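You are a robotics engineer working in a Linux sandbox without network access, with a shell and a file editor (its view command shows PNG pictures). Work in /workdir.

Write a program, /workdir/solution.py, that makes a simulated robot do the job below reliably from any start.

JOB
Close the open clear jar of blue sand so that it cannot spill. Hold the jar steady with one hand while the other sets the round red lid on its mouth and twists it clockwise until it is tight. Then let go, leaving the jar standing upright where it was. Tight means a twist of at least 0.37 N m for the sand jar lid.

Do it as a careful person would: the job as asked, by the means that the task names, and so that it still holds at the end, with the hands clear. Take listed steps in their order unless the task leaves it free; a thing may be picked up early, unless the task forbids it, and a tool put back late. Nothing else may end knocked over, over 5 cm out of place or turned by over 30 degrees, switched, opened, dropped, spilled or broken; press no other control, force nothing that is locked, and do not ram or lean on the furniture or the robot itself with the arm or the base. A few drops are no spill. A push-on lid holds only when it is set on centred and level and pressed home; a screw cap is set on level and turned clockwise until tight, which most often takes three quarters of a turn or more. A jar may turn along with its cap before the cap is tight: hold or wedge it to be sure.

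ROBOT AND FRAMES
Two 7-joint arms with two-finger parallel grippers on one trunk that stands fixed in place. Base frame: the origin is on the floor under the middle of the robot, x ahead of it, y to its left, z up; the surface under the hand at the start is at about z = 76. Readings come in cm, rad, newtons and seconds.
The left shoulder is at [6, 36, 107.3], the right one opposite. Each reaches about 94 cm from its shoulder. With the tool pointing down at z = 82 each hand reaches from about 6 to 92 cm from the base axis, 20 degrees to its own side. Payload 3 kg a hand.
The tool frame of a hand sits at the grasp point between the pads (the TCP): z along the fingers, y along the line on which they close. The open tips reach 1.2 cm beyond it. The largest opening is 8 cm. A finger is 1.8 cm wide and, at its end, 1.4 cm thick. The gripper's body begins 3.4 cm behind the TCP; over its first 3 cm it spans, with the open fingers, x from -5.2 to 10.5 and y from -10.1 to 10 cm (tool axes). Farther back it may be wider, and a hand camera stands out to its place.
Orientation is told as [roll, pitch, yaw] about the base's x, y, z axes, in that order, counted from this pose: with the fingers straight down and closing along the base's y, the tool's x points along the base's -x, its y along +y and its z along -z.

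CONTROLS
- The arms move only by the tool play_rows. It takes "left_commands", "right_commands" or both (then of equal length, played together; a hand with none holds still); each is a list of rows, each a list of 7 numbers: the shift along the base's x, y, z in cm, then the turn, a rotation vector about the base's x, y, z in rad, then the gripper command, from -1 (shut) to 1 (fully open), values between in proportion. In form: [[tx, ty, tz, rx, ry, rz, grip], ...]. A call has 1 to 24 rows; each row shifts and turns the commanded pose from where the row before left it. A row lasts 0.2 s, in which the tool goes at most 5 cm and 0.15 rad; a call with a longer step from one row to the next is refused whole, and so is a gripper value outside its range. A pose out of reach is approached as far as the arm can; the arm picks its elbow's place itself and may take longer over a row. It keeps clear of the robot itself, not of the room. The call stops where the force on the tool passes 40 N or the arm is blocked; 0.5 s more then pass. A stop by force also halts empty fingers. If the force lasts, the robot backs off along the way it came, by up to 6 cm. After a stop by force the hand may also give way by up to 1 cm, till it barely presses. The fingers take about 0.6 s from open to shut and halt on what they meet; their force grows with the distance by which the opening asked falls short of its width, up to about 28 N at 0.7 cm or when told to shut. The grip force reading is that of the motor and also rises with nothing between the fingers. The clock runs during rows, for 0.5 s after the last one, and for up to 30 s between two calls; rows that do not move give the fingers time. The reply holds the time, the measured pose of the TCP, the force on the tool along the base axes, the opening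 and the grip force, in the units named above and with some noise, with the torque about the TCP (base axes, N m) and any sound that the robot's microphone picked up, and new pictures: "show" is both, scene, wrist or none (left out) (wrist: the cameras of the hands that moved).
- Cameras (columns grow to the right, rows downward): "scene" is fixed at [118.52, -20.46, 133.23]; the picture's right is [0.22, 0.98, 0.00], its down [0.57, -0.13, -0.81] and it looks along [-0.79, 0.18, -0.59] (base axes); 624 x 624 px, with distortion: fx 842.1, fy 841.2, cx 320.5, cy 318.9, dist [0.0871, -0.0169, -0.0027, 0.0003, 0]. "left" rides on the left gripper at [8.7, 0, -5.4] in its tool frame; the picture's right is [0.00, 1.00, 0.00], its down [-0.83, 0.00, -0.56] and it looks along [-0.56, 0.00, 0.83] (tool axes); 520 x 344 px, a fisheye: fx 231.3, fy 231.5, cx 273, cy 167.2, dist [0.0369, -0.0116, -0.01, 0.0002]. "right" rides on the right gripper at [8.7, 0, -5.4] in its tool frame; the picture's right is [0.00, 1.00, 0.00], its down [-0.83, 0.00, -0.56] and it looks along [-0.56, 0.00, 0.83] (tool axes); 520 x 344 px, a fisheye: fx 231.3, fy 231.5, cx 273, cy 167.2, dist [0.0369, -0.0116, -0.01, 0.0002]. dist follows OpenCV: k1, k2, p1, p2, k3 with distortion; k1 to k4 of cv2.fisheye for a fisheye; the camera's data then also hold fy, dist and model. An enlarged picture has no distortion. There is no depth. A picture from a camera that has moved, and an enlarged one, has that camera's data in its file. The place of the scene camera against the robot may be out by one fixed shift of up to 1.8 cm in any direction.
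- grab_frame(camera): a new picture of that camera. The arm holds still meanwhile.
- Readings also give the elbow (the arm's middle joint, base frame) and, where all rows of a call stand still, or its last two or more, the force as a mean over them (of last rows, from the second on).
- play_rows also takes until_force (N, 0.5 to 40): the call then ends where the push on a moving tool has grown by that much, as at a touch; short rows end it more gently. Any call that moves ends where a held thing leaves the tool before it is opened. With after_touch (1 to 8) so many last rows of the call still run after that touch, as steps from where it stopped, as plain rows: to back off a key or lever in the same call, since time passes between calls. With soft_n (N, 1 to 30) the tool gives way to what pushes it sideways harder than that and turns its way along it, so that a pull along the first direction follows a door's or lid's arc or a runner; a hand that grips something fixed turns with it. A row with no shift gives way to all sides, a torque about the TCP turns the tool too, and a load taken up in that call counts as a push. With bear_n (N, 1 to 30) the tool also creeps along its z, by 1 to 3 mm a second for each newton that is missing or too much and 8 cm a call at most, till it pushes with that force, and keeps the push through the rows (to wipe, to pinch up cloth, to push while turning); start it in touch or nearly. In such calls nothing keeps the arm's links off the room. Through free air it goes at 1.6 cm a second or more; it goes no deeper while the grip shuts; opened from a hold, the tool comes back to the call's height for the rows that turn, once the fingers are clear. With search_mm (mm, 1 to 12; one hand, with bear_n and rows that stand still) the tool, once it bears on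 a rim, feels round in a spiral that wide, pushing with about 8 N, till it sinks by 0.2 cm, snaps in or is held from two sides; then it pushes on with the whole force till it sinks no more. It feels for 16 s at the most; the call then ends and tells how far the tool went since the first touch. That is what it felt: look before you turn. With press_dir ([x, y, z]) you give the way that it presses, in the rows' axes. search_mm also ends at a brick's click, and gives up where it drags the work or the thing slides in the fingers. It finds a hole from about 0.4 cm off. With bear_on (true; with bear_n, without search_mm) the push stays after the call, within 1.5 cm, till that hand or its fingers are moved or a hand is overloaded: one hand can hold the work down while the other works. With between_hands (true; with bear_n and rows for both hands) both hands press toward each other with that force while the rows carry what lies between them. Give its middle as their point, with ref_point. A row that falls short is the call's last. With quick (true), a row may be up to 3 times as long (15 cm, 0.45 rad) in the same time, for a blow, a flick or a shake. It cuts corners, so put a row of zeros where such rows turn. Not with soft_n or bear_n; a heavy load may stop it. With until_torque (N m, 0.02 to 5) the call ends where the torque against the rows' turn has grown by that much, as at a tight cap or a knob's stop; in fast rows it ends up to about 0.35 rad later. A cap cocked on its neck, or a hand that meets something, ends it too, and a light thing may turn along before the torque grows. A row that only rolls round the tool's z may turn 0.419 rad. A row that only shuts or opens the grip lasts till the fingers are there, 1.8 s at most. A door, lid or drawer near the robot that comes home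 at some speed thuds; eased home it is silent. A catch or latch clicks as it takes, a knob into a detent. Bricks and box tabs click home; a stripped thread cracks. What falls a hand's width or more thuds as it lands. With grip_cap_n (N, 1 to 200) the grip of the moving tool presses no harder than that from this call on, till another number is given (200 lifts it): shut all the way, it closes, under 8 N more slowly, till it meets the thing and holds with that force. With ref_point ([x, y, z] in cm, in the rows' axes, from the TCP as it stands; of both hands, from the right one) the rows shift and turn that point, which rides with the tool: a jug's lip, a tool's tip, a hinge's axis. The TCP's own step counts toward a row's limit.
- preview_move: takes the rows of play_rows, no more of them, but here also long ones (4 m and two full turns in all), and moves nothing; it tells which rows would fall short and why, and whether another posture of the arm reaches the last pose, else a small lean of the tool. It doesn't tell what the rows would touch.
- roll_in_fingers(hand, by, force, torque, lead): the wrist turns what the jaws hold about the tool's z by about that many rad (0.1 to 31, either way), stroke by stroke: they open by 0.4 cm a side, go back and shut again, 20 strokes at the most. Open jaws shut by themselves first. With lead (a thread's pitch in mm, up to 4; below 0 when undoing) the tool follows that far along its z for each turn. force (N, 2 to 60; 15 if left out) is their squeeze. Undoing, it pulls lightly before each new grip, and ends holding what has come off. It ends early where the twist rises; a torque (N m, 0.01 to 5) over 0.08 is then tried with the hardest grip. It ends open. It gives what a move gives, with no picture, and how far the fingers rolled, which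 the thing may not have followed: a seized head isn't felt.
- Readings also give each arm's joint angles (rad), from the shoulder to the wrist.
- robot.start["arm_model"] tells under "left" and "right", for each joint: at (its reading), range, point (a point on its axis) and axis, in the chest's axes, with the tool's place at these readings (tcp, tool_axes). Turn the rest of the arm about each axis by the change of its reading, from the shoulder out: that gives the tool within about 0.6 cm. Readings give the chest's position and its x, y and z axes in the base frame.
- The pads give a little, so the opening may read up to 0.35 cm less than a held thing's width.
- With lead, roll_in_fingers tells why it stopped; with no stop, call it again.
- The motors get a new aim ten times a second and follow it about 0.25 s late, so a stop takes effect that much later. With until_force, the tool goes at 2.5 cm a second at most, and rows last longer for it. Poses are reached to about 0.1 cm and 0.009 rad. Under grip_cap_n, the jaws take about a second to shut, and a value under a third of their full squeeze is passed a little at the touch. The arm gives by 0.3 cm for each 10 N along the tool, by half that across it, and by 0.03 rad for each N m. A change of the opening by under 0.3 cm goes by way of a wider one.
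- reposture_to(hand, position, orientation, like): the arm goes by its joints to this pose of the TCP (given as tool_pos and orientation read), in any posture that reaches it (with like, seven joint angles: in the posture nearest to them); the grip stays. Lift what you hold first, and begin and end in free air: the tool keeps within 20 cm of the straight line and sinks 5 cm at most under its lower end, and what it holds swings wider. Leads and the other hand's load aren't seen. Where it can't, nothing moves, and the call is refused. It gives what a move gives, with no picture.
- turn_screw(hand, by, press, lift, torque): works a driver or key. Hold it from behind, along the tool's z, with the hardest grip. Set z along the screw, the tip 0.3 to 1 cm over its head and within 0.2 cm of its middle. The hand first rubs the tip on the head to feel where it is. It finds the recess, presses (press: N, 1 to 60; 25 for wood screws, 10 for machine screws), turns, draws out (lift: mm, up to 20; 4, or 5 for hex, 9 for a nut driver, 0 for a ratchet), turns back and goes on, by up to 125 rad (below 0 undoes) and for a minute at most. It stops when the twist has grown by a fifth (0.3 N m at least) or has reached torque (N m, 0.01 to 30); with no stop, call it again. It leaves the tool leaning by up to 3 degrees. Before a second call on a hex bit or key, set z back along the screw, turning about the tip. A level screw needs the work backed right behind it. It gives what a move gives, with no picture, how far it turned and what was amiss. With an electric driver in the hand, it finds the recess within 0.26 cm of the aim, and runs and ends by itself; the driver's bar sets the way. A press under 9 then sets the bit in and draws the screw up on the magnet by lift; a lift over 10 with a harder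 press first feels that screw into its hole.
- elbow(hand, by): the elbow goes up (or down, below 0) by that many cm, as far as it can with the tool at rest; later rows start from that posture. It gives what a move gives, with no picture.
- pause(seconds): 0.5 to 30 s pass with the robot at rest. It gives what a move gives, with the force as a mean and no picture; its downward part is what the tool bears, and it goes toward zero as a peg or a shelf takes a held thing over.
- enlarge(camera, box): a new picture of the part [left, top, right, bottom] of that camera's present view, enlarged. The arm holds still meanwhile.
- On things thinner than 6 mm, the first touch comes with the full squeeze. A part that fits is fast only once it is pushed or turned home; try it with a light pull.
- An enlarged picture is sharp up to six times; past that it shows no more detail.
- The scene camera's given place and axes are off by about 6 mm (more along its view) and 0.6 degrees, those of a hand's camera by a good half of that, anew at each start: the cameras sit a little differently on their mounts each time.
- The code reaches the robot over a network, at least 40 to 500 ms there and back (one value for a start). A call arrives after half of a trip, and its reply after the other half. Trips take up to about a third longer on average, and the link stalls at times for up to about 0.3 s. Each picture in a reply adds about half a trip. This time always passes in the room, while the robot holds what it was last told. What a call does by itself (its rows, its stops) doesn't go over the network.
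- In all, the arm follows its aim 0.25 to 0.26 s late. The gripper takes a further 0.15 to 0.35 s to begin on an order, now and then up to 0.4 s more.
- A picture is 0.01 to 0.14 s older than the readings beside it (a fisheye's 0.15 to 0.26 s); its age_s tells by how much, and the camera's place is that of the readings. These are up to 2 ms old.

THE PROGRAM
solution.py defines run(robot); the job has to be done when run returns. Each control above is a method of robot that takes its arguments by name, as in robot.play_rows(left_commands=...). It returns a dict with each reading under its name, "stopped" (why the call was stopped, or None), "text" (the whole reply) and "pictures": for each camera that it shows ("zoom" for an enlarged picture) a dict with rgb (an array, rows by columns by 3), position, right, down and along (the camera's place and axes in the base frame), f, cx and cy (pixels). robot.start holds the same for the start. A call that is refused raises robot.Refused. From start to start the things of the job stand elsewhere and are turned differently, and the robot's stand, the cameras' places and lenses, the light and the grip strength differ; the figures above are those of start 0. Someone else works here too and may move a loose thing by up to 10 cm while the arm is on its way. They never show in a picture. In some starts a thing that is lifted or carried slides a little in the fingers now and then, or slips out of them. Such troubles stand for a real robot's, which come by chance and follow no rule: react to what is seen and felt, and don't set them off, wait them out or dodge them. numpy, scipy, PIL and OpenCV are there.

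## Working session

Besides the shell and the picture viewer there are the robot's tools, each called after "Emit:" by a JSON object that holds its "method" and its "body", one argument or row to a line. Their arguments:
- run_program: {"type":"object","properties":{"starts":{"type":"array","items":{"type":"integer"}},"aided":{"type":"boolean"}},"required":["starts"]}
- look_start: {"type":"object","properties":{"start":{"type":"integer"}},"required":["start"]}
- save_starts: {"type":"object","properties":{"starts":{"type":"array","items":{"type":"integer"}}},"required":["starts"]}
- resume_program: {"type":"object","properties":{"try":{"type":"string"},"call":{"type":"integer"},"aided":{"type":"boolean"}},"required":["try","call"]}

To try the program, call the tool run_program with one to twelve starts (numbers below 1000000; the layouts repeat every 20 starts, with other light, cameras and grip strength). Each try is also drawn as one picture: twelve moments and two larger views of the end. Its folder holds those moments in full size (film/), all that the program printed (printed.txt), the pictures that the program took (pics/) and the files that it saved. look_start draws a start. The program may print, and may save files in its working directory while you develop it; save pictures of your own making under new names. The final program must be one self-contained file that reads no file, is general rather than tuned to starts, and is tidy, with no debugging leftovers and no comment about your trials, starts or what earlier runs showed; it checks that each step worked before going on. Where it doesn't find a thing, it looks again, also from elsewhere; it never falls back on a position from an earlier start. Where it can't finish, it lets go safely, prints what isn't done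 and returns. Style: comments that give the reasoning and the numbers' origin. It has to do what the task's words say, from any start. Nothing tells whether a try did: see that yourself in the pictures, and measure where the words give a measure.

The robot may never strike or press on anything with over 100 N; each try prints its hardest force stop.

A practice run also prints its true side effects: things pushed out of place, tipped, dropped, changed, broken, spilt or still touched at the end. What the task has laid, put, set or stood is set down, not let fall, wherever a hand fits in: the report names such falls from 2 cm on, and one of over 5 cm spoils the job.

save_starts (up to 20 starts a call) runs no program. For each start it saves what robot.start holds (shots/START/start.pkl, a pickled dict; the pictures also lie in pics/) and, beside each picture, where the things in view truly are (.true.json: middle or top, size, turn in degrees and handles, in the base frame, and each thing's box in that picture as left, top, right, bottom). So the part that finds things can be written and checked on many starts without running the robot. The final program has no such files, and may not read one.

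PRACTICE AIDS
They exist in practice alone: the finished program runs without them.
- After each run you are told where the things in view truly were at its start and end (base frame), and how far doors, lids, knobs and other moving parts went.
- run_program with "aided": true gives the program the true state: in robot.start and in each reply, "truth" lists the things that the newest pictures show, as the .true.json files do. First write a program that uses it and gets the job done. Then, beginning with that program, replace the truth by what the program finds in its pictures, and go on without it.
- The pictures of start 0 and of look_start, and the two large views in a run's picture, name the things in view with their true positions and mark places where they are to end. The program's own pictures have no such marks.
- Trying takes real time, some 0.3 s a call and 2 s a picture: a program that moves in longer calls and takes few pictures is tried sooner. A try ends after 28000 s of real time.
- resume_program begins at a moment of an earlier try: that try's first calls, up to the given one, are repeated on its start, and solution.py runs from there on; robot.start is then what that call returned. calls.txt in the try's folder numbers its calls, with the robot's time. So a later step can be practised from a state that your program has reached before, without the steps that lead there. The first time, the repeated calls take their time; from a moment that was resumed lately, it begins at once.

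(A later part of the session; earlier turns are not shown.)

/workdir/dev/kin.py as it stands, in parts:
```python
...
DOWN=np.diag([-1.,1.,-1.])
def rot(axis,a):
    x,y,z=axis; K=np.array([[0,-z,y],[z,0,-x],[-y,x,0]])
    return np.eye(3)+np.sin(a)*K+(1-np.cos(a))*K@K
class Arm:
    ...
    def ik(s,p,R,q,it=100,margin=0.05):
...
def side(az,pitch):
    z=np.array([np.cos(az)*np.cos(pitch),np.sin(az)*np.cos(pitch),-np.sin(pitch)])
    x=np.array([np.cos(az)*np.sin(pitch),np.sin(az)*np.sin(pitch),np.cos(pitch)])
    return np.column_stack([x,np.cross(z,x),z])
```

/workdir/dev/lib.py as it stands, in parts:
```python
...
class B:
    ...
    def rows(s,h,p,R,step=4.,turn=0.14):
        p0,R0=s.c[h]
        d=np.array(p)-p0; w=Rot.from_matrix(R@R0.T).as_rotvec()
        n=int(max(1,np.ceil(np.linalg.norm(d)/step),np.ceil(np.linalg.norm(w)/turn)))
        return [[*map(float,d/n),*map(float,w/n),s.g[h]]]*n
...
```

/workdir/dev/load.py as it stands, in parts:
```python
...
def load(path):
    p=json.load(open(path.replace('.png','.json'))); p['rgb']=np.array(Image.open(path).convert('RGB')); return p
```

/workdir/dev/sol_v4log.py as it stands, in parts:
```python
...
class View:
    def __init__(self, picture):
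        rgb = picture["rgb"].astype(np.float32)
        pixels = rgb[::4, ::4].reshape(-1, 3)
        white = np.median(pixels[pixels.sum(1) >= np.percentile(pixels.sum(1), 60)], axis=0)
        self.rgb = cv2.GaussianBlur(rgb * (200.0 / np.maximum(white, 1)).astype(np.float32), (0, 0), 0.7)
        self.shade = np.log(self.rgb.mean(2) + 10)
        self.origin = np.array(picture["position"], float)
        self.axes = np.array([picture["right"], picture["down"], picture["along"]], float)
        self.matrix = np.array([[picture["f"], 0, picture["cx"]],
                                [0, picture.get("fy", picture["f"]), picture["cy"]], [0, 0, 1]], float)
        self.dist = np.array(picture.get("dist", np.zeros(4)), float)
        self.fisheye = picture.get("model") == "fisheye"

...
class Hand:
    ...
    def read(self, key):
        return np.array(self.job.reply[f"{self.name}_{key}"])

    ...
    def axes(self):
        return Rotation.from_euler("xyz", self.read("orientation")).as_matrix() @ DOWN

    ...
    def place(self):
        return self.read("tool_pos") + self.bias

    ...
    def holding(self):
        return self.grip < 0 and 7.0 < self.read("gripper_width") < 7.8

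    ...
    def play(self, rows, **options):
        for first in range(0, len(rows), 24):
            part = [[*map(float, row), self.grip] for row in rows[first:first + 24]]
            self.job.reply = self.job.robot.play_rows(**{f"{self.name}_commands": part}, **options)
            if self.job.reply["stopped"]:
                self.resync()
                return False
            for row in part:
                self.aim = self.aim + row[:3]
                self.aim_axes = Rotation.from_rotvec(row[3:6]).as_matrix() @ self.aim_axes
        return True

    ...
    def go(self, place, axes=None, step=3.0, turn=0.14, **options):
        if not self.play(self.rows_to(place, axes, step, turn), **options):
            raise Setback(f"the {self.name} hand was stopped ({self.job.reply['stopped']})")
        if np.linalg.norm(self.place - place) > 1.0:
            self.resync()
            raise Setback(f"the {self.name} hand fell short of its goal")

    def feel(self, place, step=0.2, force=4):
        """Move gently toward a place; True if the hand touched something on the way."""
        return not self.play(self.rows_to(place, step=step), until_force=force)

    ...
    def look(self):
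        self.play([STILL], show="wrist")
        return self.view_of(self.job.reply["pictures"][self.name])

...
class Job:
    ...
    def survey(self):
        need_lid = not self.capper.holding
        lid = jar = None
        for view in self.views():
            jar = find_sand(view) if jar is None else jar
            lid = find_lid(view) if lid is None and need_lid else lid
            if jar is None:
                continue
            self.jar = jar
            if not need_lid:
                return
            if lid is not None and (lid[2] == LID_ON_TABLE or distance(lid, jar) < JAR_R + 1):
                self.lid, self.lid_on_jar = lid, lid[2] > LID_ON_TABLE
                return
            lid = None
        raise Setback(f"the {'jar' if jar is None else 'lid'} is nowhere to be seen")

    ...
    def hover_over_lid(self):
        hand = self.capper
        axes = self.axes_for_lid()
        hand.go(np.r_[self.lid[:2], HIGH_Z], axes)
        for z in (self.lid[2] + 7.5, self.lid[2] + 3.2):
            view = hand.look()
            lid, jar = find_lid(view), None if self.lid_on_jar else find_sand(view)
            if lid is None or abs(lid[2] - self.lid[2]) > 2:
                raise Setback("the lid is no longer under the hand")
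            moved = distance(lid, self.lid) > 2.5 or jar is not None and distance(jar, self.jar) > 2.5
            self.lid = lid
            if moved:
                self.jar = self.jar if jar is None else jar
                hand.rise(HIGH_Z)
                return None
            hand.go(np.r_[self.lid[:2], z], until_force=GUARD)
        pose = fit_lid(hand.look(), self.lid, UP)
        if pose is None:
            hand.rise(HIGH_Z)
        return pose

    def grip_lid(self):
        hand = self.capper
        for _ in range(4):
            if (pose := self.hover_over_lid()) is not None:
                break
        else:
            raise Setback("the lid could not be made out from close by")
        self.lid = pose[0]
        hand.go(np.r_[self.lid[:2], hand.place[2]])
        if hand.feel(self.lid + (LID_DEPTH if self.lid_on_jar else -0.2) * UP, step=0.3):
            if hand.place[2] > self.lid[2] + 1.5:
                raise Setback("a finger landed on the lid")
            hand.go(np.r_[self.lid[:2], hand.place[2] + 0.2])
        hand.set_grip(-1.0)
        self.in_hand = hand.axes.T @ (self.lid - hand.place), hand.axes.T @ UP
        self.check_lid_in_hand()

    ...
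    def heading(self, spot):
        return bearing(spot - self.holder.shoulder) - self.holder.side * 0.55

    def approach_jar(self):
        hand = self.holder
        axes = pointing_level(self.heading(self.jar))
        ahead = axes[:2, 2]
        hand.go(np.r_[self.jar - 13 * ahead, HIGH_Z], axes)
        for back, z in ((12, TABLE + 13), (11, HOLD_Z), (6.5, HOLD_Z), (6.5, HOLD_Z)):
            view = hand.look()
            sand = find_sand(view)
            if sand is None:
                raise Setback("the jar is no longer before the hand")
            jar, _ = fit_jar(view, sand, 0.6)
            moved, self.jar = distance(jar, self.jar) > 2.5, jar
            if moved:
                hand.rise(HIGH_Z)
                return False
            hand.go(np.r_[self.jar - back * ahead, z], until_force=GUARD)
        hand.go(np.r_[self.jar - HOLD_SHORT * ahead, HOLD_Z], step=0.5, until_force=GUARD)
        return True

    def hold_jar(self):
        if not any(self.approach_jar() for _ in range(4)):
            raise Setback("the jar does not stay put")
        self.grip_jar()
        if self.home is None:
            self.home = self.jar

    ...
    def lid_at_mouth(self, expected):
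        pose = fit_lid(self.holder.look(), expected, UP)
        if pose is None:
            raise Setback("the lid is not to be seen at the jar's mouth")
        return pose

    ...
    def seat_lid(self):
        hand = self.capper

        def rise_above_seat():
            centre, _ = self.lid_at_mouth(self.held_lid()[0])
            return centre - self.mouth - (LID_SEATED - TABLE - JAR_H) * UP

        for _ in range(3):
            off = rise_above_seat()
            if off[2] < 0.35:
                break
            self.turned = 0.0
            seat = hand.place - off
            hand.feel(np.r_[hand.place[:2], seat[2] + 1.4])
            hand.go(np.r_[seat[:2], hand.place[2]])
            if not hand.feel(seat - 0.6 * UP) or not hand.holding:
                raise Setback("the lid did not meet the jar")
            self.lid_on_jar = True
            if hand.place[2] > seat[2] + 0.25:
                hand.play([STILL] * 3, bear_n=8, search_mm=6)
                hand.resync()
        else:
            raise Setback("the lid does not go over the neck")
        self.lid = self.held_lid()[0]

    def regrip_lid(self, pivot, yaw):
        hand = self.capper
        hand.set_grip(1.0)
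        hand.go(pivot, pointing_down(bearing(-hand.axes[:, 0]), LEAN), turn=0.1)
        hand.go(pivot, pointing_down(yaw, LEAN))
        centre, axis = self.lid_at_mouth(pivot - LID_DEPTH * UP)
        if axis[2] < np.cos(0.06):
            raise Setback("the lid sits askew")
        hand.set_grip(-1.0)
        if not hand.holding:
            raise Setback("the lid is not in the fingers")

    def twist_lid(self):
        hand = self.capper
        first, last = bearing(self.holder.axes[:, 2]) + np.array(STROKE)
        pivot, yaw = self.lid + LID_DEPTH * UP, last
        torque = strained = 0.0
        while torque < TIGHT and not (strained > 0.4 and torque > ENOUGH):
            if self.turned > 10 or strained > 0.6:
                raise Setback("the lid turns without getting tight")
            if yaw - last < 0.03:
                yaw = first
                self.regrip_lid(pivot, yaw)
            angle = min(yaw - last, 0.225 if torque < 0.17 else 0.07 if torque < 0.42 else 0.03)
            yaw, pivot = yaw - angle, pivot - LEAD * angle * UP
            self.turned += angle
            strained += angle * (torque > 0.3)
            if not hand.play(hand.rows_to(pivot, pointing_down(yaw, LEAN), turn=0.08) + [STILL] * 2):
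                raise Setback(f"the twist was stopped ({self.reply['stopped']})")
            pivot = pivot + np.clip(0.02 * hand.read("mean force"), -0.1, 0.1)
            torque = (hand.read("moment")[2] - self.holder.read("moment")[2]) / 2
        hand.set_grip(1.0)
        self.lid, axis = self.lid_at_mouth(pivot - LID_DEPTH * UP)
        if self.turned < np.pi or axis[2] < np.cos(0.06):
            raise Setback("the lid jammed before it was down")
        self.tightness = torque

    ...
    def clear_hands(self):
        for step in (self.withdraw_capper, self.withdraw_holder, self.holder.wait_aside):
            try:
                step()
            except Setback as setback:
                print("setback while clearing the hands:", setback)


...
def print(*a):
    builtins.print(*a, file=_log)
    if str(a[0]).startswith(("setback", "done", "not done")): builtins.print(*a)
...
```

```bash
cd /workdir && cat > dev/t12.py <<'E'
import sys; sys.path.insert(0,'dev')
from kin import *
np.set_printoptions(precision=2,suppress=True,linewidth=200)
st=pickle.load(open('shots/0/start.pkl','rb')); A=Arm(st,'left'); B=Arm(st,'right')
def down(yaw,lean=0): return rot([0,0,1],yaw)@rot([0,1,0],lean)@DOWN
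S=np.array([6,36.]); SR=np.array([6,-36.])
print(A.rng.T)
for off in (0.55,0.4,0.25,0.1,0):
    b=0.5; q=np.array([0.2,0.77,0.04,2.04,2.35,1.29,0.21]); last=None
    for d in np.arange(70,100,0.5):
        R=side(b+off,0.02)
        q=B.ik(np.r_[SR+d*np.array([np.cos(b),np.sin(b)]),81.6]-0.55*R[:,2],R,q,margin=0.03)
        if q is None: break
        last=d,q
    print('holder',off,last)
for lean in(0,0.22,0.35):
  for rel in (-3.3,-3.14,-2.8,-2.5):
    out=[]
    for z in (77.4,92,96):
        b=-0.5; last=None; q=np.array([0.5,0.85,0.03,1.2,0,1.05,-2.3])
        for d in np.arange(70,100,0.5):
            q=A.ik(np.r_[S+d*np.array([np.cos(b),np.sin(b)]),z],down(b+rel,lean),q,margin=0.03)
            if q is None: break
            last=d,round(q[6],2)
        out.append(last)
    print(lean,rel,out)
for lean in(-0.15,-0.25):
  for rel in (-0.5,0,0.5):
    out=[]
    for z in (77.4,92,96):
        b=-0.5; last=None; q=np.array([0.5,0.85,0.03,1.2,0,1.05,0.3])
        for d in np.arange(70,100,0.5):
            q=A.ik(np.r_[S+d*np.array([np.cos(b),np.sin(b)]),z],down(b+rel,lean),q,margin=0.03)
            if q is None: break
            last=d,round(q[6],2)
        out.append(last)
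    print(lean,rel,out)
E
python3 dev/t12.py; grep -h "== grip_lid" -A2 runs/016_*/log.txt | grep " l p=" | sed -E 's/F=.*q=/ /' | cut -c1-120
```

```text
[[-2.86 -1.73 -2.86  0.1  -2.86 -0.58 -3.65]
 [ 2.86  1.73  2.86  3.04  2.86  3.12  2.08]]
holder 0.55 (np.float64(90.5), array([ 0.44,  1.57, -0.06,  0.51,  2.19,  0.78,  0.84]))
holder 0.4 (np.float64(91.0), array([ 0.46,  1.52, -0.02,  0.56,  2.37,  0.65,  0.67]))
holder 0.25 (np.float64(91.0), array([0.46, 1.48, 0.05, 0.61, 2.58, 0.56, 0.43]))
holder 0.1 (np.float64(91.0), array([0.38, 1.53, 0.35, 0.54, 2.69, 0.44, 0.06]))
holder 0 (np.float64(91.0), array([ 0.3 ,  1.6 ,  0.66,  0.49,  2.72,  0.4 , -0.28]))
0 -3.3 [(np.float64(80.0), np.float64(-3.26)), (np.float64(80.5), np.float64(-3.27)), (np.float64(80.0), np.float64(-3.26))]
0 -3.14 [(np.float64(80.0), np.float64(-3.11)), (np.float64(80.5), np.float64(-3.11)), (np.float64(80.0), np.float64(-3.11))]
0 -2.8 [(np.float64(80.0), np.float64(-2.78)), (np.float64(80.5), np.float64(-2.78)), (np.float64(80.0), np.float64(-2.78))]
0 -2.5 [(np.float64(80.0), np.float64(-2.49)), (np.float64(80.5), np.float64(-2.49)), (np.float64(80.0), np.float64(-2.49))]
0.22 -3.3 [(np.float64(84.0), np.float64(-3.28)), (np.float64(84.5), np.float64(-3.27)), (np.float64(84.5), np.float64(-3.28))]
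0.22 -3.14 [(np.float64(84.0), np.float64(-3.1)), (np.float64(85.0), np.float64(-3.11)), (np.float64(84.5), np.float64(-3.11))]
0.22 -2.8 [(np.float64(83.5), np.float64(-2.72)), (np.float64(84.5), np.float64(-2.74)), (np.float64(84.0), np.float64(-2.75))]
0.22 -2.5 [(np.float64(83.0), np.float64(-2.4)), (np.float64(84.0), np.float64(-2.43)), (np.float64(83.5), np.float64(-2.44))]
0.35 -3.3 [(np.float64(85.5), np.float64(-3.28)), (np.float64(87.0), np.float64(-3.29)), (np.float64(87.0), np.float64(-3.29))]
0.35 -3.14 [(np.float64(86.0), np.float64(-3.1)), (np.float64(87.0), np.float64(-3.1)), (np.float64(87.0), np.float64(-3.11))]
0.35 -2.8 [(np.float64(85.5), np.float64(-2.68)), (np.float64(86.5), np.float64(-2.71)), (np.float64(86.5), np.float64(-2.72))]
0.35 -2.5 [(np.float64(84.5), np.float64(-2.33)), (np.float64(86.0), np.float64(-2.39)), (np.float64(85.5), np.float64(-2.39))]
-0.15 -0.5 [(np.float64(82.5), np.float64(-0.51)), (np.float64(83.0), np.float64(-0.5)), (np.float64(82.5), np.float64(-0.49))]
-0.15 0 [(np.float64(82.5), np.float64(0.02)), (np.float64(83.5), np.float64(0.01)), (np.float64(83.0), np.float64(0.01))]
-0.15 0.5 [(np.float64(82.5), np.float64(0.54)), (np.float64(83.0), np.float64(0.53)), (np.float64(82.5), np.float64(0.52))]
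-0.25 -0.5 [(np.float64(84.0), np.float64(-0.54)), (np.float64(84.5), np.float64(-0.52)), (np.float64(84.5), np.float64(-0.52))]
-0.25 0 [(np.float64(84.5), np.float64(0.02)), (np.float64(85.5), np.float64(0.01)), (np.float64(85.0), np.float64(0.01))]
-0.25 0.5 [(np.float64(84.0), np.float64(0.57)), (np.float64(84.5), np.float64(0.55)), (np.float64(84.5), np.float64(0.55))]
  . t=3.7 l p=[49.87 14.91 96.12]  [ 0.27 -0.02  0.17  2.41  0.    0.75  0.42]  
  . t=3.9 l p=[64.75  4.81 96.05]  [ 0.38  0.47  0.12  1.71 -0.07  0.96  0.55]  
  . t=149.6 l p=[66.26 -8.45 96.1 ]  [ 0.57  0.76  0.09  1.23 -0.07  1.16  1.2 ]  
  . t=3.5 l p=[69.81  4.71 96.01]  [ 0.36  0.61  0.12  1.48 -0.08  1.05  0.47]  
  . t=85.3 l p=[55.21 16.23 96.18]  [ 0.27  0.09  0.12  2.25 -0.02  0.8   0.43]  
  . t=106.1 l p=[55.27 15.86 96.08]  [ 0.27  0.1   0.12  2.25 -0.02  0.79  0.44]  
  . t=4.1 l p=[70.17  4.68 96.08]  [ 0.38  0.62  0.1   1.46 -0.07  1.07  0.46]  
  . t=74.1 l p=[55.2   5.03 95.98]  [ 0.39  0.23  0.18  2.07 -0.06  0.84  0.28]  
  . t=3.3 l p=[64.69  4.88 96.27]  [ 0.36  0.46  0.15  1.72 -0.08  0.97  0.55]  
  . t=3.4 l p=[64.45  0.13 95.87]  [ 0.47  0.53  0.09  1.62 -0.06  1.    0.63]  
  . t=4.6 l p=[69.84  4.99 95.97]  [ 0.33  0.61  0.15  1.49 -0.1   1.05  0.48]  
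  . t=41.6 l p=[53.45 22.64 96.01]  [ 0.16 -0.    0.12  2.39  0.    0.76  0.24]  
  . t=3.7 l p=[69.78  4.99 96.08]  [ 0.35  0.61  0.13  1.48 -0.08  1.06  0.47]  
  . t=3.9 l p=[69.9   4.63 95.98]  [ 0.38  0.61  0.1   1.48 -0.07  1.06  0.45]  
  . t=4.2 l p=[64.66 -0.13 96.02]  [ 0.41  0.54  0.17  1.59 -0.1   1.01  0.64]  
  . t=3.7 l p=[64.88  9.81 95.94]  [ 0.28  0.41  0.16  1.81 -0.08  0.93  0.47]  
  . t=4.8 l p=[74.98  9.75 96.03]  [ 0.25  0.71  0.17  1.31 -0.12  1.13  0.3 ]  
```

```bash
cd /workdir && cat > dev/v5.py <<'E'
"""Close the clear jar of blue sand with its red screw lid.

The left hand (the capper) takes the lid from above. The right hand (the holder) grips the jar from the side and holds
it on the table while the capper sets the lid on its mouth and twists it clockwise, stroke by stroke, until both wrists
feel that it is tight. A hand that points down reaches less far than a level one, so the holder first brings a far jar
nearer and afterwards puts it back.

Every step is checked by sight or touch. One that fails raises Setback; the hands then draw back, look again and go on
from the state that they find. Lengths are in cm, angles in rad, and places in the base frame.
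"""
import cv2
import numpy as np
from scipy.ndimage import map_coordinates
from scipy.optimize import least_squares
from scipy.spatial.transform import Rotation

UP = np.array([0.0, 0.0, 1.0])
STILL = np.zeros(6)

# From the robot's description.
TABLE = 76.0
DOWN = np.diag([-1.0, 1.0, -1.0])  # the tool's axes, as columns, at orientation zero
SHOULDERS = {"left": np.array([6.0, 36.0]), "right": np.array([6.0, -36.0])}
CAMERA_MOUNT = np.array([8.7, 0.0, -5.4])

# The hand, as measured in the pictures, in tool axes. The outline (y, z) is that of one black pad with the fingers
# open. The boxes (x from, x to, half width in y) are the palm and the strip of cable box and camera across it.
PAD_OUTLINE = np.array([
    (5.53, -0.05), (5.53, 1.63), (4.35, 1.63), (4.20, 1.39), (4.17, 1.12), (3.95, 0.95),
    (3.73, 0.40), (3.71, -0.05), (3.81, -0.21), (3.70, -0.43), (3.70, -1.02), (4.47, -1.02)])
HAND_BOXES = ((-3.2, 3.2, 10.3), (-5.4, 11.2, 1.7))

# Reach from the shoulder along the table, worked out from the arm model. Pointing down it is 80 cm, 78 with the lean
# of the twist, and 85 with the wrist leant FAR_LEAN toward the shoulder; a level hand reaches 90.5 cm. The limits
# keep the elbow from straightening fully.
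PICK_REACH, TWIST_REACH, SIDE_REACH = 78.0, 76.0, 90.0
FAR_LEAN = 0.35

# The lid and the jar, as measured in the pictures. The lid's rounded edge makes its outline lower than the lid.
LID_R, LID_H, LID_SIDE = 3.73, 1.42, 1.21
JAR_R, JAR_H, NECK_R, WALL = 3.8, 10.8, 3.45, 0.15
SAND_R, SAND_H = 3.2, 1.8
SEAT_DROP = 0.75  # how far the lid goes over the neck before the thread takes it
LEAD = 0.07  # cm of descent per rad: a pitch of about 4.4 mm
LID_ON_TABLE = TABLE + LID_H / 2  # heights of the lid's middle
LID_ON_RIM = TABLE + JAR_H + LID_H / 2
LID_SEATED = LID_ON_RIM - SEAT_DROP
LEVEL = np.cos(0.06)  # a lid with only one side over the neck tilts by 0.1 rad; the fit is good to 0.02

# Heights of the TCP: a carried lid passes 4 cm above the jar, and empty fingers 6 cm above a lid that lies on it.
CARRY_Z, HIGH_Z = TABLE + 16, TABLE + 20
LID_DEPTH = 0.7  # the TCP is this far above the gripped lid's middle, so that the tips end above its lower edge
HOLD_Z = TABLE + 5.6  # as low as the holder's cable box allows, to leave room for the capper
LIFT_Z = HOLD_Z + LID_H + 0.3  # a grip at which that box also clears a lid on the table
HOLD_SHORT = 0.55  # the TCP stops this far before the jar's axis, since the palm is nearer than the jar's radius

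# The capper's yaw, counted from the holder's heading. At SEAT_YAW its camera hangs between the holder's camera and
# palm. With the lean it clears both through the stroke, which begins near the limit of the last joint.
SEAT_YAW, STROKE, LEAN = -0.45, (0.25, -0.65), 0.22

# The job asks for 0.37 N m. Half as much again is aimed at; where the pads creep before that, ENOUGH still lies
# several times the reading's noise (0.02 N m) above it.
TIGHT, ENOUGH = 0.56, 0.45

GUARD = 8  # N; ends a move near the work, well above the force noise of about 1 N
ATTEMPTS = 6  # room for several slips or moved things in one job


class Setback(Exception):
    """A step did not work out."""


def unit(vector):
    return vector / np.linalg.norm(vector)


def bearing(vector):
    return np.arctan2(vector[1], vector[0])


def distance(a, b):
    """Distance along the table."""
    return np.linalg.norm(a[:2] - b[:2])


# ---------------------------------------------------------------------------------------------------------- seeing

class View:
    """A picture with its camera's geometry."""

    def __init__(self, picture):
        # The brighter part of a picture is mostly pale table and white robot; making it grey removes the colour cast.
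        rgb = picture["rgb"].astype(np.float32)
        pixels = rgb[::4, ::4].reshape(-1, 3)
        white = np.median(pixels[pixels.sum(1) >= np.percentile(pixels.sum(1), 60)], axis=0)
        self.rgb = cv2.GaussianBlur(rgb * (200.0 / np.maximum(white, 1)).astype(np.float32), (0, 0), 0.7)
        self.shade = np.log(self.rgb.mean(2) + 10)  # its differences are ratios, the same in light and shadow
        self.origin = np.array(picture["position"], float)
        self.axes = np.array([picture["right"], picture["down"], picture["along"]], float)
        self.matrix = np.array([[picture["f"], 0, picture["cx"]],
                                [0, picture.get("fy", picture["f"]), picture["cy"]], [0, 0, 1]], float)
        self.dist = np.array(picture.get("dist", np.zeros(4)), float)
        self.fisheye = picture.get("model") == "fisheye"

    def pixels(self, points):
        local = (points.reshape(-1, 3) - self.origin) @ self.axes.T
        local[:, 2] = np.maximum(local[:, 2], 1e-3)
        project = cv2.fisheye.projectPoints if self.fisheye else cv2.projectPoints
        uv = project(local[:, None], np.zeros(3), np.zeros(3), self.matrix, self.dist)[0]
        return uv.reshape(*points.shape[:-1], 2)

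    def rays(self, pixels):
        undo = cv2.fisheye.undistortPoints if self.fisheye else cv2.undistortPoints
        flat = undo(np.ascontiguousarray(pixels, float).reshape(-1, 1, 2), self.matrix, self.dist)[:, 0]
        return np.c_[flat, np.ones(len(flat))] @ self.axes

    def contrast(self, points, outward, cap):
        """How well rows of points lie on an edge that is brighter outside, from -1 to 1.

        The shade is compared about one blur width (1.2 px) to either side. The cap keeps a few strong edges of other
        things from outweighing a faint one that is followed all along.
        """
        middle = self.pixels(points)
        step = self.pixels(points + 0.01 * outward) - middle
        step *= 1.2 / np.maximum(np.linalg.norm(step, axis=-1, keepdims=True), 1e-9)
        outer, inner = (sample(self.shade, p) for p in (middle + step, middle - step))
        return np.clip(outer - inner, -cap, cap).mean(-1) / cap

    # Colour is judged by how far one channel stands above the others, as a share of it. The middling level comes
    # first; the stricter one sheds coloured glow on the surroundings, and the laxer one takes in glare.
    def red_outlines(self):
        r, g, b = np.moveaxis(self.rgb, 2, 0)
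        for level in (0.25, 0.4, 0.15):
            yield outlines((r - np.maximum(g, b)) / (r + 20) > level)

    def blue_outlines(self):
        r, g, b = np.moveaxis(cv2.GaussianBlur(self.rgb, (0, 0), 1.0), 2, 0)  # blurs the grains together
        for level in (0.12, 0.07, 0.2):
            yield outlines((b - np.maximum(r, g)) / (b + 20) > level)


def sample(image, pixels):
    return map_coordinates(image, np.moveaxis(pixels, -1, 0)[::-1], order=1, mode="nearest")


def outlines(mask):
    """Outlines of a mask's patches, without specks: 60 px is less than the lid covers from a metre away."""
    mask = cv2.morphologyEx(mask.astype(np.uint8), cv2.MORPH_CLOSE, np.ones((3, 3), np.uint8))
    mask = cv2.morphologyEx(mask, cv2.MORPH_OPEN, np.ones((3, 3), np.uint8))
    found = cv2.findContours(mask, cv2.RETR_EXTERNAL, cv2.CHAIN_APPROX_NONE)[0]
    return [c[:, 0].astype(float) for c in found if cv2.contourArea(c) >= 60]


def sharpen(image, outline):
    """Move each outline point to where the image falls off most steeply, which no threshold or blur shifts."""
    dx, dy = (np.roll(outline, -4, 0) - np.roll(outline, 4, 0)).T
    outward = np.c_[-dy, dx] / np.maximum(np.hypot(dx, dy), 1e-9)[:, None]
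    steps = np.arange(-6, 3.1, 0.25)
    profile = sample(image, outline[:, None] + steps[:, None] * outward[:, None])
    fall = profile[:, :-4] - profile[:, 4:]
    weight = np.maximum(fall - 0.6 * fall.max(1, keepdims=True), 0) + 1e-9
    return outline + (weight @ steps[2:-2] / weight.sum(1))[:, None] * outward


def climb(score, start, span, steps):
    """The best point within span of start, on ever finer grids, and its score."""
    best = np.array(start, float)
    for step in steps:
        line = np.arange(-span, span + step / 2, step)
        grid = best + np.stack(np.meshgrid(*[line] * len(best)), -1).reshape(-1, len(best))
        values = score(grid)
        best, span = grid[np.argmax(values)], 1.5 * step
    return best, values.max()


def fit_mount(view, axes):
    """Where a hand's camera truly sits in the tool frame, from the outline of the two open pads.

    Its given place is off by about 0.3 cm, which is all the room that the open fingers have round the lid or the jar.
    """
    points, outward = [], []
    for a, b in zip(PAD_OUTLINE, np.roll(PAD_OUTLINE, -1, 0)):
        length = np.linalg.norm(b - a)
        ny, nz = (b[1] - a[1]) / length, (a[0] - b[0]) / length
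        for y, z in np.linspace(a, b, 2 + int(np.ceil(length / 0.3)))[1:-1]:
            points += [(0, y, z), (0, -y, z)]
            outward += [(0, ny, nz), (0, -ny, nz)]
    points, outward = np.array(points), np.array(outward) @ axes.T
    return climb(lambda mounts: view.contrast(view.origin + (points - mounts[:, None]) @ axes.T, outward, 0.5),
                 CAMERA_MOUNT, 1.0, (0.1, 0.025))


def cylinder_miss(origin, rays, centre, axis, radius, height):
    """By how much each ray passes a cylinder: zero on its outline, below zero through it."""
    slope = rays @ axis
    slope = np.where(np.abs(slope) < 1e-6, 1e-6, slope)
    a, b = (origin - centre + rays * ((end - (origin - centre) @ axis) / slope)[:, None] - end * axis
            for end in (height / 2, -height / 2))
    along = np.clip(np.sum(a * (a - b), 1) / np.maximum(np.sum((a - b) ** 2, 1), 1e-9), 0, 1)
    nearest = a + along[:, None] * (b - a)
    spoke = np.maximum(np.linalg.norm(nearest, axis=1), 1e-9)
    return (spoke - radius) * np.abs(slope) / np.hypot(slope, np.sum(nearest * rays, 1) / spoke)


def coverage(spokes):
    """The share of a full turn, in 24 sectors, that these directions take up."""
    return len(set(bearing(spokes.T) // (np.pi / 12))) / 24


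def match_cylinder(view, outline, z, radius, height, tolerance):
    """How well (0 to 1) an outline is that of an upright cylinder with its middle at height z, and that middle."""
    rays = view.rays(outline[::1 + len(outline) // 200])
    if rays[:, 2].max() > -0.05:
        return 0, None
    hits = view.origin + rays * ((z - view.origin[2]) / rays[:, 2:])
    guess = hits.mean(0)
    if min(distance(guess, shoulder) for shoulder in SHOULDERS.values()) > 100:  # beyond both arms
        return 0, None
    slack = tolerance + 1.5 * np.linalg.norm(guess - view.origin) / view.matrix[0, 0]  # 1.5 px at that range
    fit = least_squares(lambda xy: cylinder_miss(view.origin, rays, np.r_[xy, z], UP, radius, height),
                        guess[:2], loss="cauchy", f_scale=slack / 2)
    on = np.abs(fit.fun) < slack
    return on.mean() * coverage(hits[on, :2] - fit.x), np.r_[fit.x, z]


def find_cylinder(view, outline_sets, heights, *shape):
    """The best match, or None. Other things of the same colour have another size or shape and score under a half."""
    best = 0.5, None
    for found in outline_sets:
        matches = [match_cylinder(view, outline, z, *shape) for outline in found for z in heights]
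        best = max([best, *matches], key=lambda match: match[0])
        if best[0] > 0.8:
            break
    return best[1]


def find_lid(view):
    """The lid's middle. Its size in the picture tells whether it lies on the table or on the jar."""
    return find_cylinder(view, view.red_outlines(), (LID_ON_TABLE, LID_ON_RIM, LID_SEATED), LID_R, LID_SIDE, 0.25)


def find_sand(view):
    """The place of the jar, from the sand on its 0.2 cm thick floor: the glass is too faint from afar."""
    found = find_cylinder(view, view.blue_outlines(), (TABLE + 0.2 + SAND_H / 2,), SAND_R, SAND_H, 0.35)
    return None if found is None else found[:2]


def fit_lid(view, centre, axis):
    """The middle and axis of a lid seen from close by, within 2.5 cm of where it is expected, or None.

    Fingers hide part of its edge, so the loss is narrowed step by step until only the true edge counts. A fit stands
    if it lies within 0.07 cm (about a pixel) of the outline over more than 60 % of the way round.
    """
    u = unit(np.cross(axis, view.axes[0]))
    sideways = np.array([u, np.cross(axis, u)])

    def pose(p):
        return centre + p[:3], unit(axis + p[3:] @ sideways)

    def miss(p, rays):
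        return cylinder_miss(view.origin, rays, *pose(p), LID_R, LID_SIDE)

    best = 0.6, None
    for found in view.red_outlines():
        edges = [sharpen(view.rgb @ (1, -0.5, -0.5), outline)[::2] for outline in found if len(outline) > 150]
        if not edges:
            continue
        pixels = np.concatenate(edges)
        rays = view.rays(pixels)
        near = (miss(np.zeros(5), rays) < 2) & (rays @ (centre - view.origin) > 0)
        pixels, rays = pixels[near], rays[near]
        for tilt in (0, 0.3, -0.3) if near.any() else ():  # a held lid can swing about the line between the pads
            p = np.array([0, 0, 0, tilt, 0.0])
            for scale in (0.4, 0.15, 0.05):
                p = least_squares(lambda p: np.r_[miss(p, rays), 0.3 * p[3:]], p, loss="arctan", f_scale=scale,
                                  max_nfev=30).x
            cover = coverage(pixels[np.abs(miss(p, rays)) < 0.07] - view.pixels(pose(p)[0]))
            if cover > best[0] and np.linalg.norm(p[:3]) < 2.5:
                best = cover, pose(p)
            if best[0] > 0.85:
                return best[1]
    return best[1]


def fit_jar(view, sand):
    """The jar's axis from close by. The glass darkens what lies behind it, along both sides and the far rim."""
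    def score(centres):
        sight = centres - view.origin[:2]
        reach = np.linalg.norm(sight, axis=1, keepdims=True)
        ahead = np.c_[sight / reach, np.zeros(len(centres))]
        across = np.cross(UP, ahead)
        foot = np.c_[centres, np.full(len(centres), TABLE)]
        points, outward = [], []
        for radius in (JAR_R, JAR_R - WALL):
            sine = np.minimum(radius / reach, 0.99)
            for sign in (1, -1):
                normal = -sine * ahead + sign * np.sqrt(1 - sine ** 2) * across
                for height in np.linspace(2.5, 8.5, 16):  # the straight wall between the sand and the neck
                    points.append(foot + radius * normal + height * UP)
                    outward.append(normal)
        for angle in np.linspace(-1.7, 1.7, 32):
            normal = np.cos(angle) * ahead + np.sin(angle) * across
            points.append(foot + NECK_R * normal + JAR_H * UP)
            outward.append(normal)
        return view.contrast(np.stack(points, 1), np.stack(outward, 1), 0.2)

    return climb(score, sand, 0.6, (0.08, 0.02))[0]  # the sand fills the jar's width to within 0.6 cm


def fit_mouth(view, guess):
    """The middle of the held jar's mouth, from the outer edge of the far rim and the inner edge of the near one."""
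    angles = bearing(guess - view.origin) + np.r_[np.linspace(-1.9, 1.9, 40), np.pi + np.linspace(-0.65, 0.65, 24)]
    ring = np.c_[np.cos(angles), np.sin(angles), np.zeros(64)]
    points = np.r_[NECK_R * ring[:40], (NECK_R - WALL) * ring[40:]]
    outward = np.r_[ring[:40], -ring[40:]]
    mouth, score = climb(lambda centres: view.contrast(centres[:, None] + points, outward, 0.1),
                         guess, 0.7, (0.1, 0.025))
    return mouth if score > 0.3 else guess  # with no clear edge, the grip on the jar is the better guide


# ---------------------------------------------------------------------------------------------------------- moving

def pointing_down(yaw, lean=0.0):
    """Tool axes with the fingers down. The lean is about the line between the pads and raises the camera."""
    return Rotation.from_euler("yz", (lean, yaw)).as_matrix() @ DOWN


def pointing_level(heading):
    """Tool axes with the fingers level and the camera on top. A slight dip keeps the wrist off the table."""
    ahead = unit(np.array([np.cos(heading), np.sin(heading), -0.02]))
    across = unit(np.cross(ahead, UP))
    return np.column_stack([np.cross(across, ahead), across, ahead])


def plan_pick(lid, jar, shoulder):
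    """Tool axes for taking the lid off the table, and the gap that the hand's body then leaves to the taller jar."""
    radial = bearing(lid[:2] - shoulder)
    if distance(lid, shoulder) < PICK_REACH:
        lean, yaws = 0.0, np.linspace(-3.0, radial + 1.8, 60)  # under half a turn, and within the last joint's range
    else:
        lean, yaws = FAR_LEAN, np.linspace(-3.0, -2.8, 3)  # camera outward, so that the wrist leans inward
    angles = bearing(jar - lid[:2]) - yaws
    x, y = distance(jar, lid) * np.array([-np.cos(angles), np.abs(np.sin(angles))])
    gaps = np.min([np.hypot(x - np.clip(x, low - JAR_H * lean, high), np.maximum(y - half, 0))
                   for low, high, half in HAND_BOXES], axis=0) - JAR_R
    best = np.argmax(np.minimum(gaps, 3) - 0.1 * np.abs(yaws))  # 3 cm is ample; beyond that, turn as little as may be
    return pointing_down(yaws[best], lean), gaps[best]


class Hand:
    """One arm with its gripper and camera, moved to absolute poses."""

    def __init__(self, job, name):
        self.job, self.name = job, name
        self.side = 1 if name == "left" else -1
        self.shoulder = SHOULDERS[name]
        self.aside = np.array([52.0, 28.0 * self.side])  # out of the other hand's way, with the table in view
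        self.grip = 1.0
        self.mount, self.mount_score = CAMERA_MOUNT, 0.6  # a fit must match most of the pads' outline to count
        self.bias = np.zeros(3)
        self.resync()

    def read(self, key):
        return np.array(self.job.reply[f"{self.name}_{key}"])

    @property
    def axes(self):
        return Rotation.from_euler("xyz", self.read("orientation")).as_matrix() @ DOWN

    @property
    def place(self):
        return self.read("tool_pos") + self.bias

    @property
    def holding(self):
        return self.grip < 0 and self.read("gripper_width") > 1.0

    def resync(self):
        """Rows count from the commanded pose, which after a stop is known only by the measured one."""
        self.aim, self.aim_axes = self.read("tool_pos"), self.axes

    def play(self, rows, **options):
        """Play rows of shift and turn with the present grip; False if they were stopped."""
        for first in range(0, len(rows), 24):
            part = [[*map(float, row), self.grip] for row in rows[first:first + 24]]
            self.job.reply = self.job.robot.play_rows(**{f"{self.name}_commands": part}, **options)
            if self.job.reply["stopped"]:
                self.resync()
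                return False
            for row in part:
                self.aim = self.aim + row[:3]
                self.aim_axes = Rotation.from_rotvec(row[3:6]).as_matrix() @ self.aim_axes
        return True

    def rows_to(self, place, axes=None, step=3.0, turn=0.14):
        """Equal rows to a pose, by default a little under the limits of 5 cm and 0.15 rad."""
        shift = place - self.bias - self.aim
        spin = np.zeros(3) if axes is None else Rotation.from_matrix(axes @ self.aim_axes.T).as_rotvec()
        count = int(max(1, np.ceil(np.linalg.norm(shift) / step), np.ceil(np.linalg.norm(spin) / turn)))
        return [np.r_[shift, spin] / count] * count

    def go(self, place, axes=None, step=3.0, turn=0.14, **options):
        if not self.play(self.rows_to(place, axes, step, turn), **options):
            raise Setback(f"the {self.name} hand was stopped ({self.job.reply['stopped']})")
        if np.linalg.norm(self.place - place) > 1.0:
            self.resync()
            raise Setback(f"the {self.name} hand fell short of its goal")

    def feel(self, place, step=0.2, force=4):
        """Move gently toward a place; True if the hand touched something on the way."""
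        return not self.play(self.rows_to(place, step=step), until_force=force)

    def settle(self, place):
        """Home in on a place close by, going by the measured pose, to about the 0.1 cm that the arm can do."""
        for _ in range(3):
            self.aim = self.read("tool_pos")
            self.feel(place)
            if distance(self.place, place) < 0.12:
                return

    def set_grip(self, grip):
        self.grip = grip
        self.play([STILL])

    def grasp(self, thing):
        """Shut the fingers. Across its middle the lid or the jar reads 7.5 cm, less up to 0.35 for the pads' give."""
        self.set_grip(-1.0)
        if not 7.0 < self.read("gripper_width") < 7.8:
            self.set_grip(1.0)
            raise Setback(f"the fingers did not close on the {thing}")

    def look(self):
        """A View from this hand's camera, taken after a still row because the fisheye's pictures lag."""
        self.play([STILL], show="wrist")
        view = View(self.job.reply["pictures"][self.name])
        # The picture's place follows the tool more closely than the reading does; the pads then give the true mount.
        self.bias = view.origin - self.axes @ CAMERA_MOUNT - self.read("tool_pos")
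        if self.read("gripper_width") > 7.9 and self.mount_score < 0.95:
            mount, score = fit_mount(view, self.axes)
            if score > self.mount_score:
                self.mount, self.mount_score = mount, score
        view.origin = self.place + self.axes @ self.mount
        return view

    def rise(self, z):
        if self.place[2] < z - 0.5:
            self.go(np.r_[self.place[:2], z], step=2)

    def wait_aside(self):
        z = CARRY_Z if self.holding else HIGH_Z
        self.rise(z)
        self.go(np.r_[self.aside, z], pointing_down(0))

    def facing(self, spot):
        """Axes for a side grip on a jar. The hand points 0.55 rad inward, which keeps its arm on its own side."""
        return pointing_level(bearing(spot - self.shoulder) - self.side * 0.55)


# --------------------------------------------------------------------------------------------------------- the job

class Job:
    def __init__(self, robot):
        self.robot, self.reply = robot, robot.start
        self.capper, self.holder = Hand(self, "left"), Hand(self, "right")
        self.lid = self.jar = self.mouth = None  # as last seen: the lid's middle, the jar's (x, y), its mouth's middle
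        self.home = None  # where the jar stood when a hand first took it
        self.keeper, self.hold_z = self.holder, HOLD_Z  # the hand that handles the jar, and the height of its grip
        self.in_hand = None  # the held lid's middle and axis in the capper's tool frame
        self.lid_on_jar = False
        self.turned = 0.0  # since the lid was last set on
        self.tightness = None

    # Finding the things

    def views(self):
        """Views from where the cameras are, and then from other places high above the table."""
        hands = (self.capper, self.holder)
        yield from (hand.look() for hand in hands)
        yield View(self.robot.grab_frame(camera="scene")["pictures"]["scene"])
        for x, y, yaw in ((70, 15, 0.0), (55, 18, 1.0), (40, 20, 0.0)):  # far, across to the other side, near
            for hand in hands:
                hand.go(np.array([x, y * hand.side, TABLE + 28]), pointing_down(-yaw * hand.side))
                view = hand.look()
                hand.wait_aside()
                yield view

    def survey(self):
        """Find the jar, and the lid unless it is in the hand."""
        lid = jar = None
        for view in self.views():
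            jar = find_sand(view) if jar is None else jar
            lid = find_lid(view) if lid is None and not self.capper.holding else lid
            if jar is None:
                continue
            self.jar = jar
            if self.capper.holding:
                return
            if lid is not None and (lid[2] == LID_ON_TABLE or distance(lid, jar) < JAR_R + 1):
                self.lid, self.lid_on_jar = lid, lid[2] > LID_ON_TABLE
                return
            lid = None  # it can only be that high on the jar
        raise Setback(f"the {'jar' if jar is None else 'lid'} is nowhere to be seen")

    # Taking the lid

    def seat_yaw(self):
        return bearing(self.holder.axes[:, 2]) + SEAT_YAW

    def hover_over_lid(self):
        """Come down over the lid in two stages, looking before each. Gives its middle, or None to begin anew."""
        hand = self.capper
        if self.lid_on_jar:
            axes = pointing_down(self.seat_yaw())
        else:
            axes, gap = plan_pick(self.lid, self.jar, hand.shoulder)
            if gap < 0.4:
                raise Setback("the jar leaves the hand no room at the lid")
        hand.go(np.r_[self.lid[:2], HIGH_Z], axes)
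        for above in (7.5, 3.2):  # at the last stage the tips are 1.3 cm above the lid
            view = hand.look()
            lid, jar = find_lid(view), None if self.lid_on_jar else find_sand(view)
            if lid is None or abs(lid[2] - self.lid[2]) > 2:
                raise Setback("the lid is no longer under the hand")
            # Views differ by up to 2.5 cm (the scene camera's stated errors); more means that a thing was moved.
            moved = distance(lid, self.lid) > 2.5 or jar is not None and distance(jar, self.jar) > 2.5
            self.lid, self.jar = lid, self.jar if jar is None else jar
            if moved:
                return None
            hand.go(self.lid + above * UP, until_force=GUARD)
        pose = fit_lid(hand.look(), self.lid, UP)
        return None if pose is None else pose[0]

    def grip_lid(self):
        hand = self.capper
        for _ in range(4):
            hand.rise(HIGH_Z)
            if (lid := self.hover_over_lid()) is not None:
                break
        else:
            raise Setback("the lid could not be made out from close by")
        self.lid = lid
        hand.settle(np.r_[lid[:2], hand.place[2]])
        # On the table the tips feel for its surface and back off 0.2 cm, which also leaves the lid at LID_DEPTH.
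        if hand.feel(lid + (LID_DEPTH if self.lid_on_jar else -0.2) * UP, step=0.3):
            if hand.place[2] > lid[2] + 1.5:
                raise Setback("a finger landed on the lid")
            hand.settle(np.r_[lid[:2], hand.place[2] + 0.2])
        hand.grasp("lid")
        self.note_lid(lid, UP)
        self.check_lid_in_hand()

    def note_lid(self, centre, axis):
        hand = self.capper
        self.in_hand = hand.axes.T @ (centre - hand.place), hand.axes.T @ axis

    def held_lid(self):
        hand = self.capper
        return hand.place + hand.axes @ self.in_hand[0], hand.axes @ self.in_hand[1]

    def check_lid_in_hand(self):
        """See that the lid is still held, and how, since it may slide in the fingers."""
        if not self.capper.holding:
            raise Setback("the lid has left the fingers")
        if (pose := fit_lid(self.capper.look(), *self.held_lid())) is not None:
            self.note_lid(*pose)

    def pose_for_lid(self, centre, yaw):
        """The capper's place and axes that hold the lid level there, within the lean that the hands have room for."""
        offset, (x, _, z) = self.in_hand
        axes = pointing_down(yaw, np.clip(np.arctan2(-x, -z), -0.1, 0.45))
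        return centre - axes @ offset, axes

    def pick_lid(self):
        """Take the lid and make way for the holder. The lid goes first because it may lie in the jar's path."""
        hand = self.capper
        if distance(self.holder.place, self.lid) < 30:  # two half palms and a camera
            self.holder.wait_aside()
        self.grip_lid()
        # The hand waits about as far out as the lid lay, so that a lid that slips still lands on the table.
        hand.aside[0] = np.clip(self.lid[0] - 6, hand.aside[0], 70)
        hand.go(hand.place + 2 * UP, step=0.5)
        hand.wait_aside()
        self.check_lid_in_hand()

    def put_lid_down(self):
        """Set a held lid on the table under the capper's waiting place."""
        hand = self.capper
        if not hand.holding:
            return
        lid = np.r_[hand.aside, LID_ON_TABLE]
        place, axes = self.pose_for_lid(lid, 0.0)
        hand.go(place + 3 * UP, axes, until_force=GUARD)
        hand.feel(place - UP)
        hand.set_grip(1.0)
        self.lid = lid
        hand.wait_aside()

    def leave_lid(self):
        """Take the capper aside. It keeps only a lid that would otherwise fall."""
        hand = self.capper
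        if hand.grip < 0 and (self.lid_on_jar or not hand.holding):
            hand.set_grip(1.0)
        hand.wait_aside()

    # Handling the jar

    def approach_jar(self):
        """Bring the open fingers round the jar, looking before each stage. False if it was moved meanwhile."""
        hand = self.keeper
        if distance(self.jar, hand.shoulder) > SIDE_REACH + 0.5:
            raise Setback(f"the jar is beyond the {hand.name} hand's reach")
        axes = hand.facing(self.jar)
        ahead = axes[:2, 2]
        hand.rise(HIGH_Z)
        hand.go(np.r_[self.jar - 13 * ahead, HIGH_Z], axes)
        # Down behind the jar, then up to it: at 6.5 cm the tips are 1.5 cm short of the glass.
        for back, z in ((12, TABLE + 13), (11, self.hold_z), (6.5, self.hold_z), (6.5, self.hold_z)):
            view = hand.look()
            if (sand := find_sand(view)) is None:
                raise Setback("the jar is no longer before the hand")
            jar = fit_jar(view, sand)
            moved, self.jar = distance(jar, self.jar) > 2.5, jar
            if moved:
                return False
            hand.go(np.r_[jar - back * ahead, z], until_force=GUARD)
        hand.settle(np.r_[self.jar - 6.5 * ahead, self.hold_z])
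        hand.go(np.r_[self.jar - HOLD_SHORT * ahead, self.hold_z], step=0.5, until_force=GUARD)
        return True

    def hold_jar(self, hand, z):
        self.keeper, self.hold_z = hand, z
        if not any(self.approach_jar() for _ in range(4)):
            raise Setback("the jar does not stay put")
        self.grip_jar()
        if self.home is None:
            self.home = self.jar

    def grip_jar(self):
        hand = self.keeper
        hand.grasp("jar")
        self.mouth = np.r_[(hand.place + HOLD_SHORT * hand.axes[:, 2])[:2], TABLE + JAR_H]
        if not self.lid_on_jar:
            self.mouth = fit_mouth(hand.look(), self.mouth)
        self.jar = self.mouth[:2]

    def carry_jar(self, spot):
        """Move the held jar and let it stand. Upright, slow and 0.6 cm above the table, it can't spill or fall."""
        hand = self.keeper
        axes = hand.facing(spot)
        tcp = spot + (axes @ hand.axes.T @ np.r_[hand.place[:2] - self.jar, 0])[:2]
        hand.go(np.r_[hand.place[:2], self.hold_z + 0.6], step=0.2)
        hand.go(np.r_[tcp, self.hold_z + 0.6], axes, step=1.0, turn=0.03)
        self.jar = spot
        self.set_jar_down()
        hand.settle(np.r_[tcp, self.hold_z])

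    def set_jar_down(self):
        hand = self.keeper
        if hand.holding and hand.place[2] > self.hold_z + 0.2:
            hand.feel(np.r_[hand.place[:2], self.hold_z - 0.2], step=0.15, force=3)
        hand.set_grip(1.0)

    def leave_jar(self):
        """Let the jar stand, and draw the fingers straight back if they are at it."""
        hand = self.keeper
        if hand.grip < 0:
            self.set_jar_down()
        if hand.place[2] < self.hold_z + 2:
            hand.go(hand.place - 11 * np.r_[hand.axes[:2, 2], 0], step=1)

    def make_room(self):
        """Shift a jar that the holder can't reach, or that stands too near the lid, by as little as will do."""
        def cramped(spot, gap):
            on_table = not (self.lid_on_jar or self.capper.holding)
            return on_table and plan_pick(self.lid, spot, self.capper.shoulder)[1] < gap

        far = distance(self.jar, self.holder.shoulder) > SIDE_REACH
        if not far and not cramped(self.jar, 1.0):
            return
        self.put_lid_down()
        spots = [spot for spot in self.jar + np.mgrid[-12:13, -12:13].reshape(2, -1).T
                 if distance(spot, self.holder.shoulder) < SIDE_REACH - 2 and not cramped(spot, 2.0)]
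        if not spots:
            raise Setback("there is no place near the jar to work on it")
        spot = min(spots, key=lambda spot: distance(spot, self.jar))
        self.hold_jar(self.capper if far else self.holder, LIFT_Z)
        self.carry_jar(spot)
        self.leave_jar()
        self.keeper.wait_aside()
        self.keeper = self.holder

    def bring_jar_in_reach(self):
        """Bring the jar toward the middle before the robot until the capper can twist there, and grip it anew."""
        if distance(self.jar, self.capper.shoulder) > TWIST_REACH:
            line = np.linspace(self.jar, (62, 0), 60)
            self.carry_jar(next(spot for spot in line if distance(spot, self.capper.shoulder) < TWIST_REACH - 1))
            self.grip_jar()

    def return_jar(self):
        """Stand the jar where it was and draw back from it."""
        hand = self.holder if distance(self.home, self.holder.shoulder) < SIDE_REACH + 0.5 else self.capper
        if not hand.holding:
            self.clear_hands()
            self.hold_jar(hand, LIFT_Z)
        if distance(self.jar, self.home) > 0.5:
            self.carry_jar(self.home)
        self.leave_jar()

    # Closing it

    def see_lid(self, expected):
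        """The lid's middle and axis from the side. That camera also placed the mouth, so its own errors cancel."""
        if (pose := fit_lid(self.keeper.look(), expected, UP)) is None:
            raise Setback("the lid is not to be seen at the jar's mouth")
        return pose

    def bring_lid_over_mouth(self):
        hand = self.capper
        self.check_lid_in_hand()
        place, axes = self.pose_for_lid(np.r_[self.jar, LID_ON_RIM + 0.8], self.seat_yaw())
        hand.go(np.r_[place[:2], CARRY_Z], axes)
        hand.go(place, until_force=GUARD)

    def seat_lid(self):
        """Set the held lid over the neck, until it is seen to be level and more than half of SEAT_DROP down."""
        hand = self.capper
        seat = self.mouth + (LID_H / 2 - SEAT_DROP) * UP
        for _ in range(4):
            self.lid, axis = self.see_lid(self.held_lid()[0])
            if self.lid[2] < seat[2] + SEAT_DROP / 2 and axis[2] > LEVEL:
                return
            self.note_lid(self.lid, axis)
            place, axes = self.pose_for_lid(seat, self.seat_yaw())
            above = place + (SEAT_DROP + 0.65) * UP
            if hand.feel(np.r_[hand.place[:2], above[2]]) and self.lid_on_jar:
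                return  # it can't be lifted, so the thread has it already
            self.turned = 0.0
            hand.go(above, axes, until_force=GUARD)
            hand.settle(above)
            if not hand.feel(place - 0.6 * UP) or not hand.holding:
                raise Setback("the lid did not meet the jar")
            self.lid_on_jar = True
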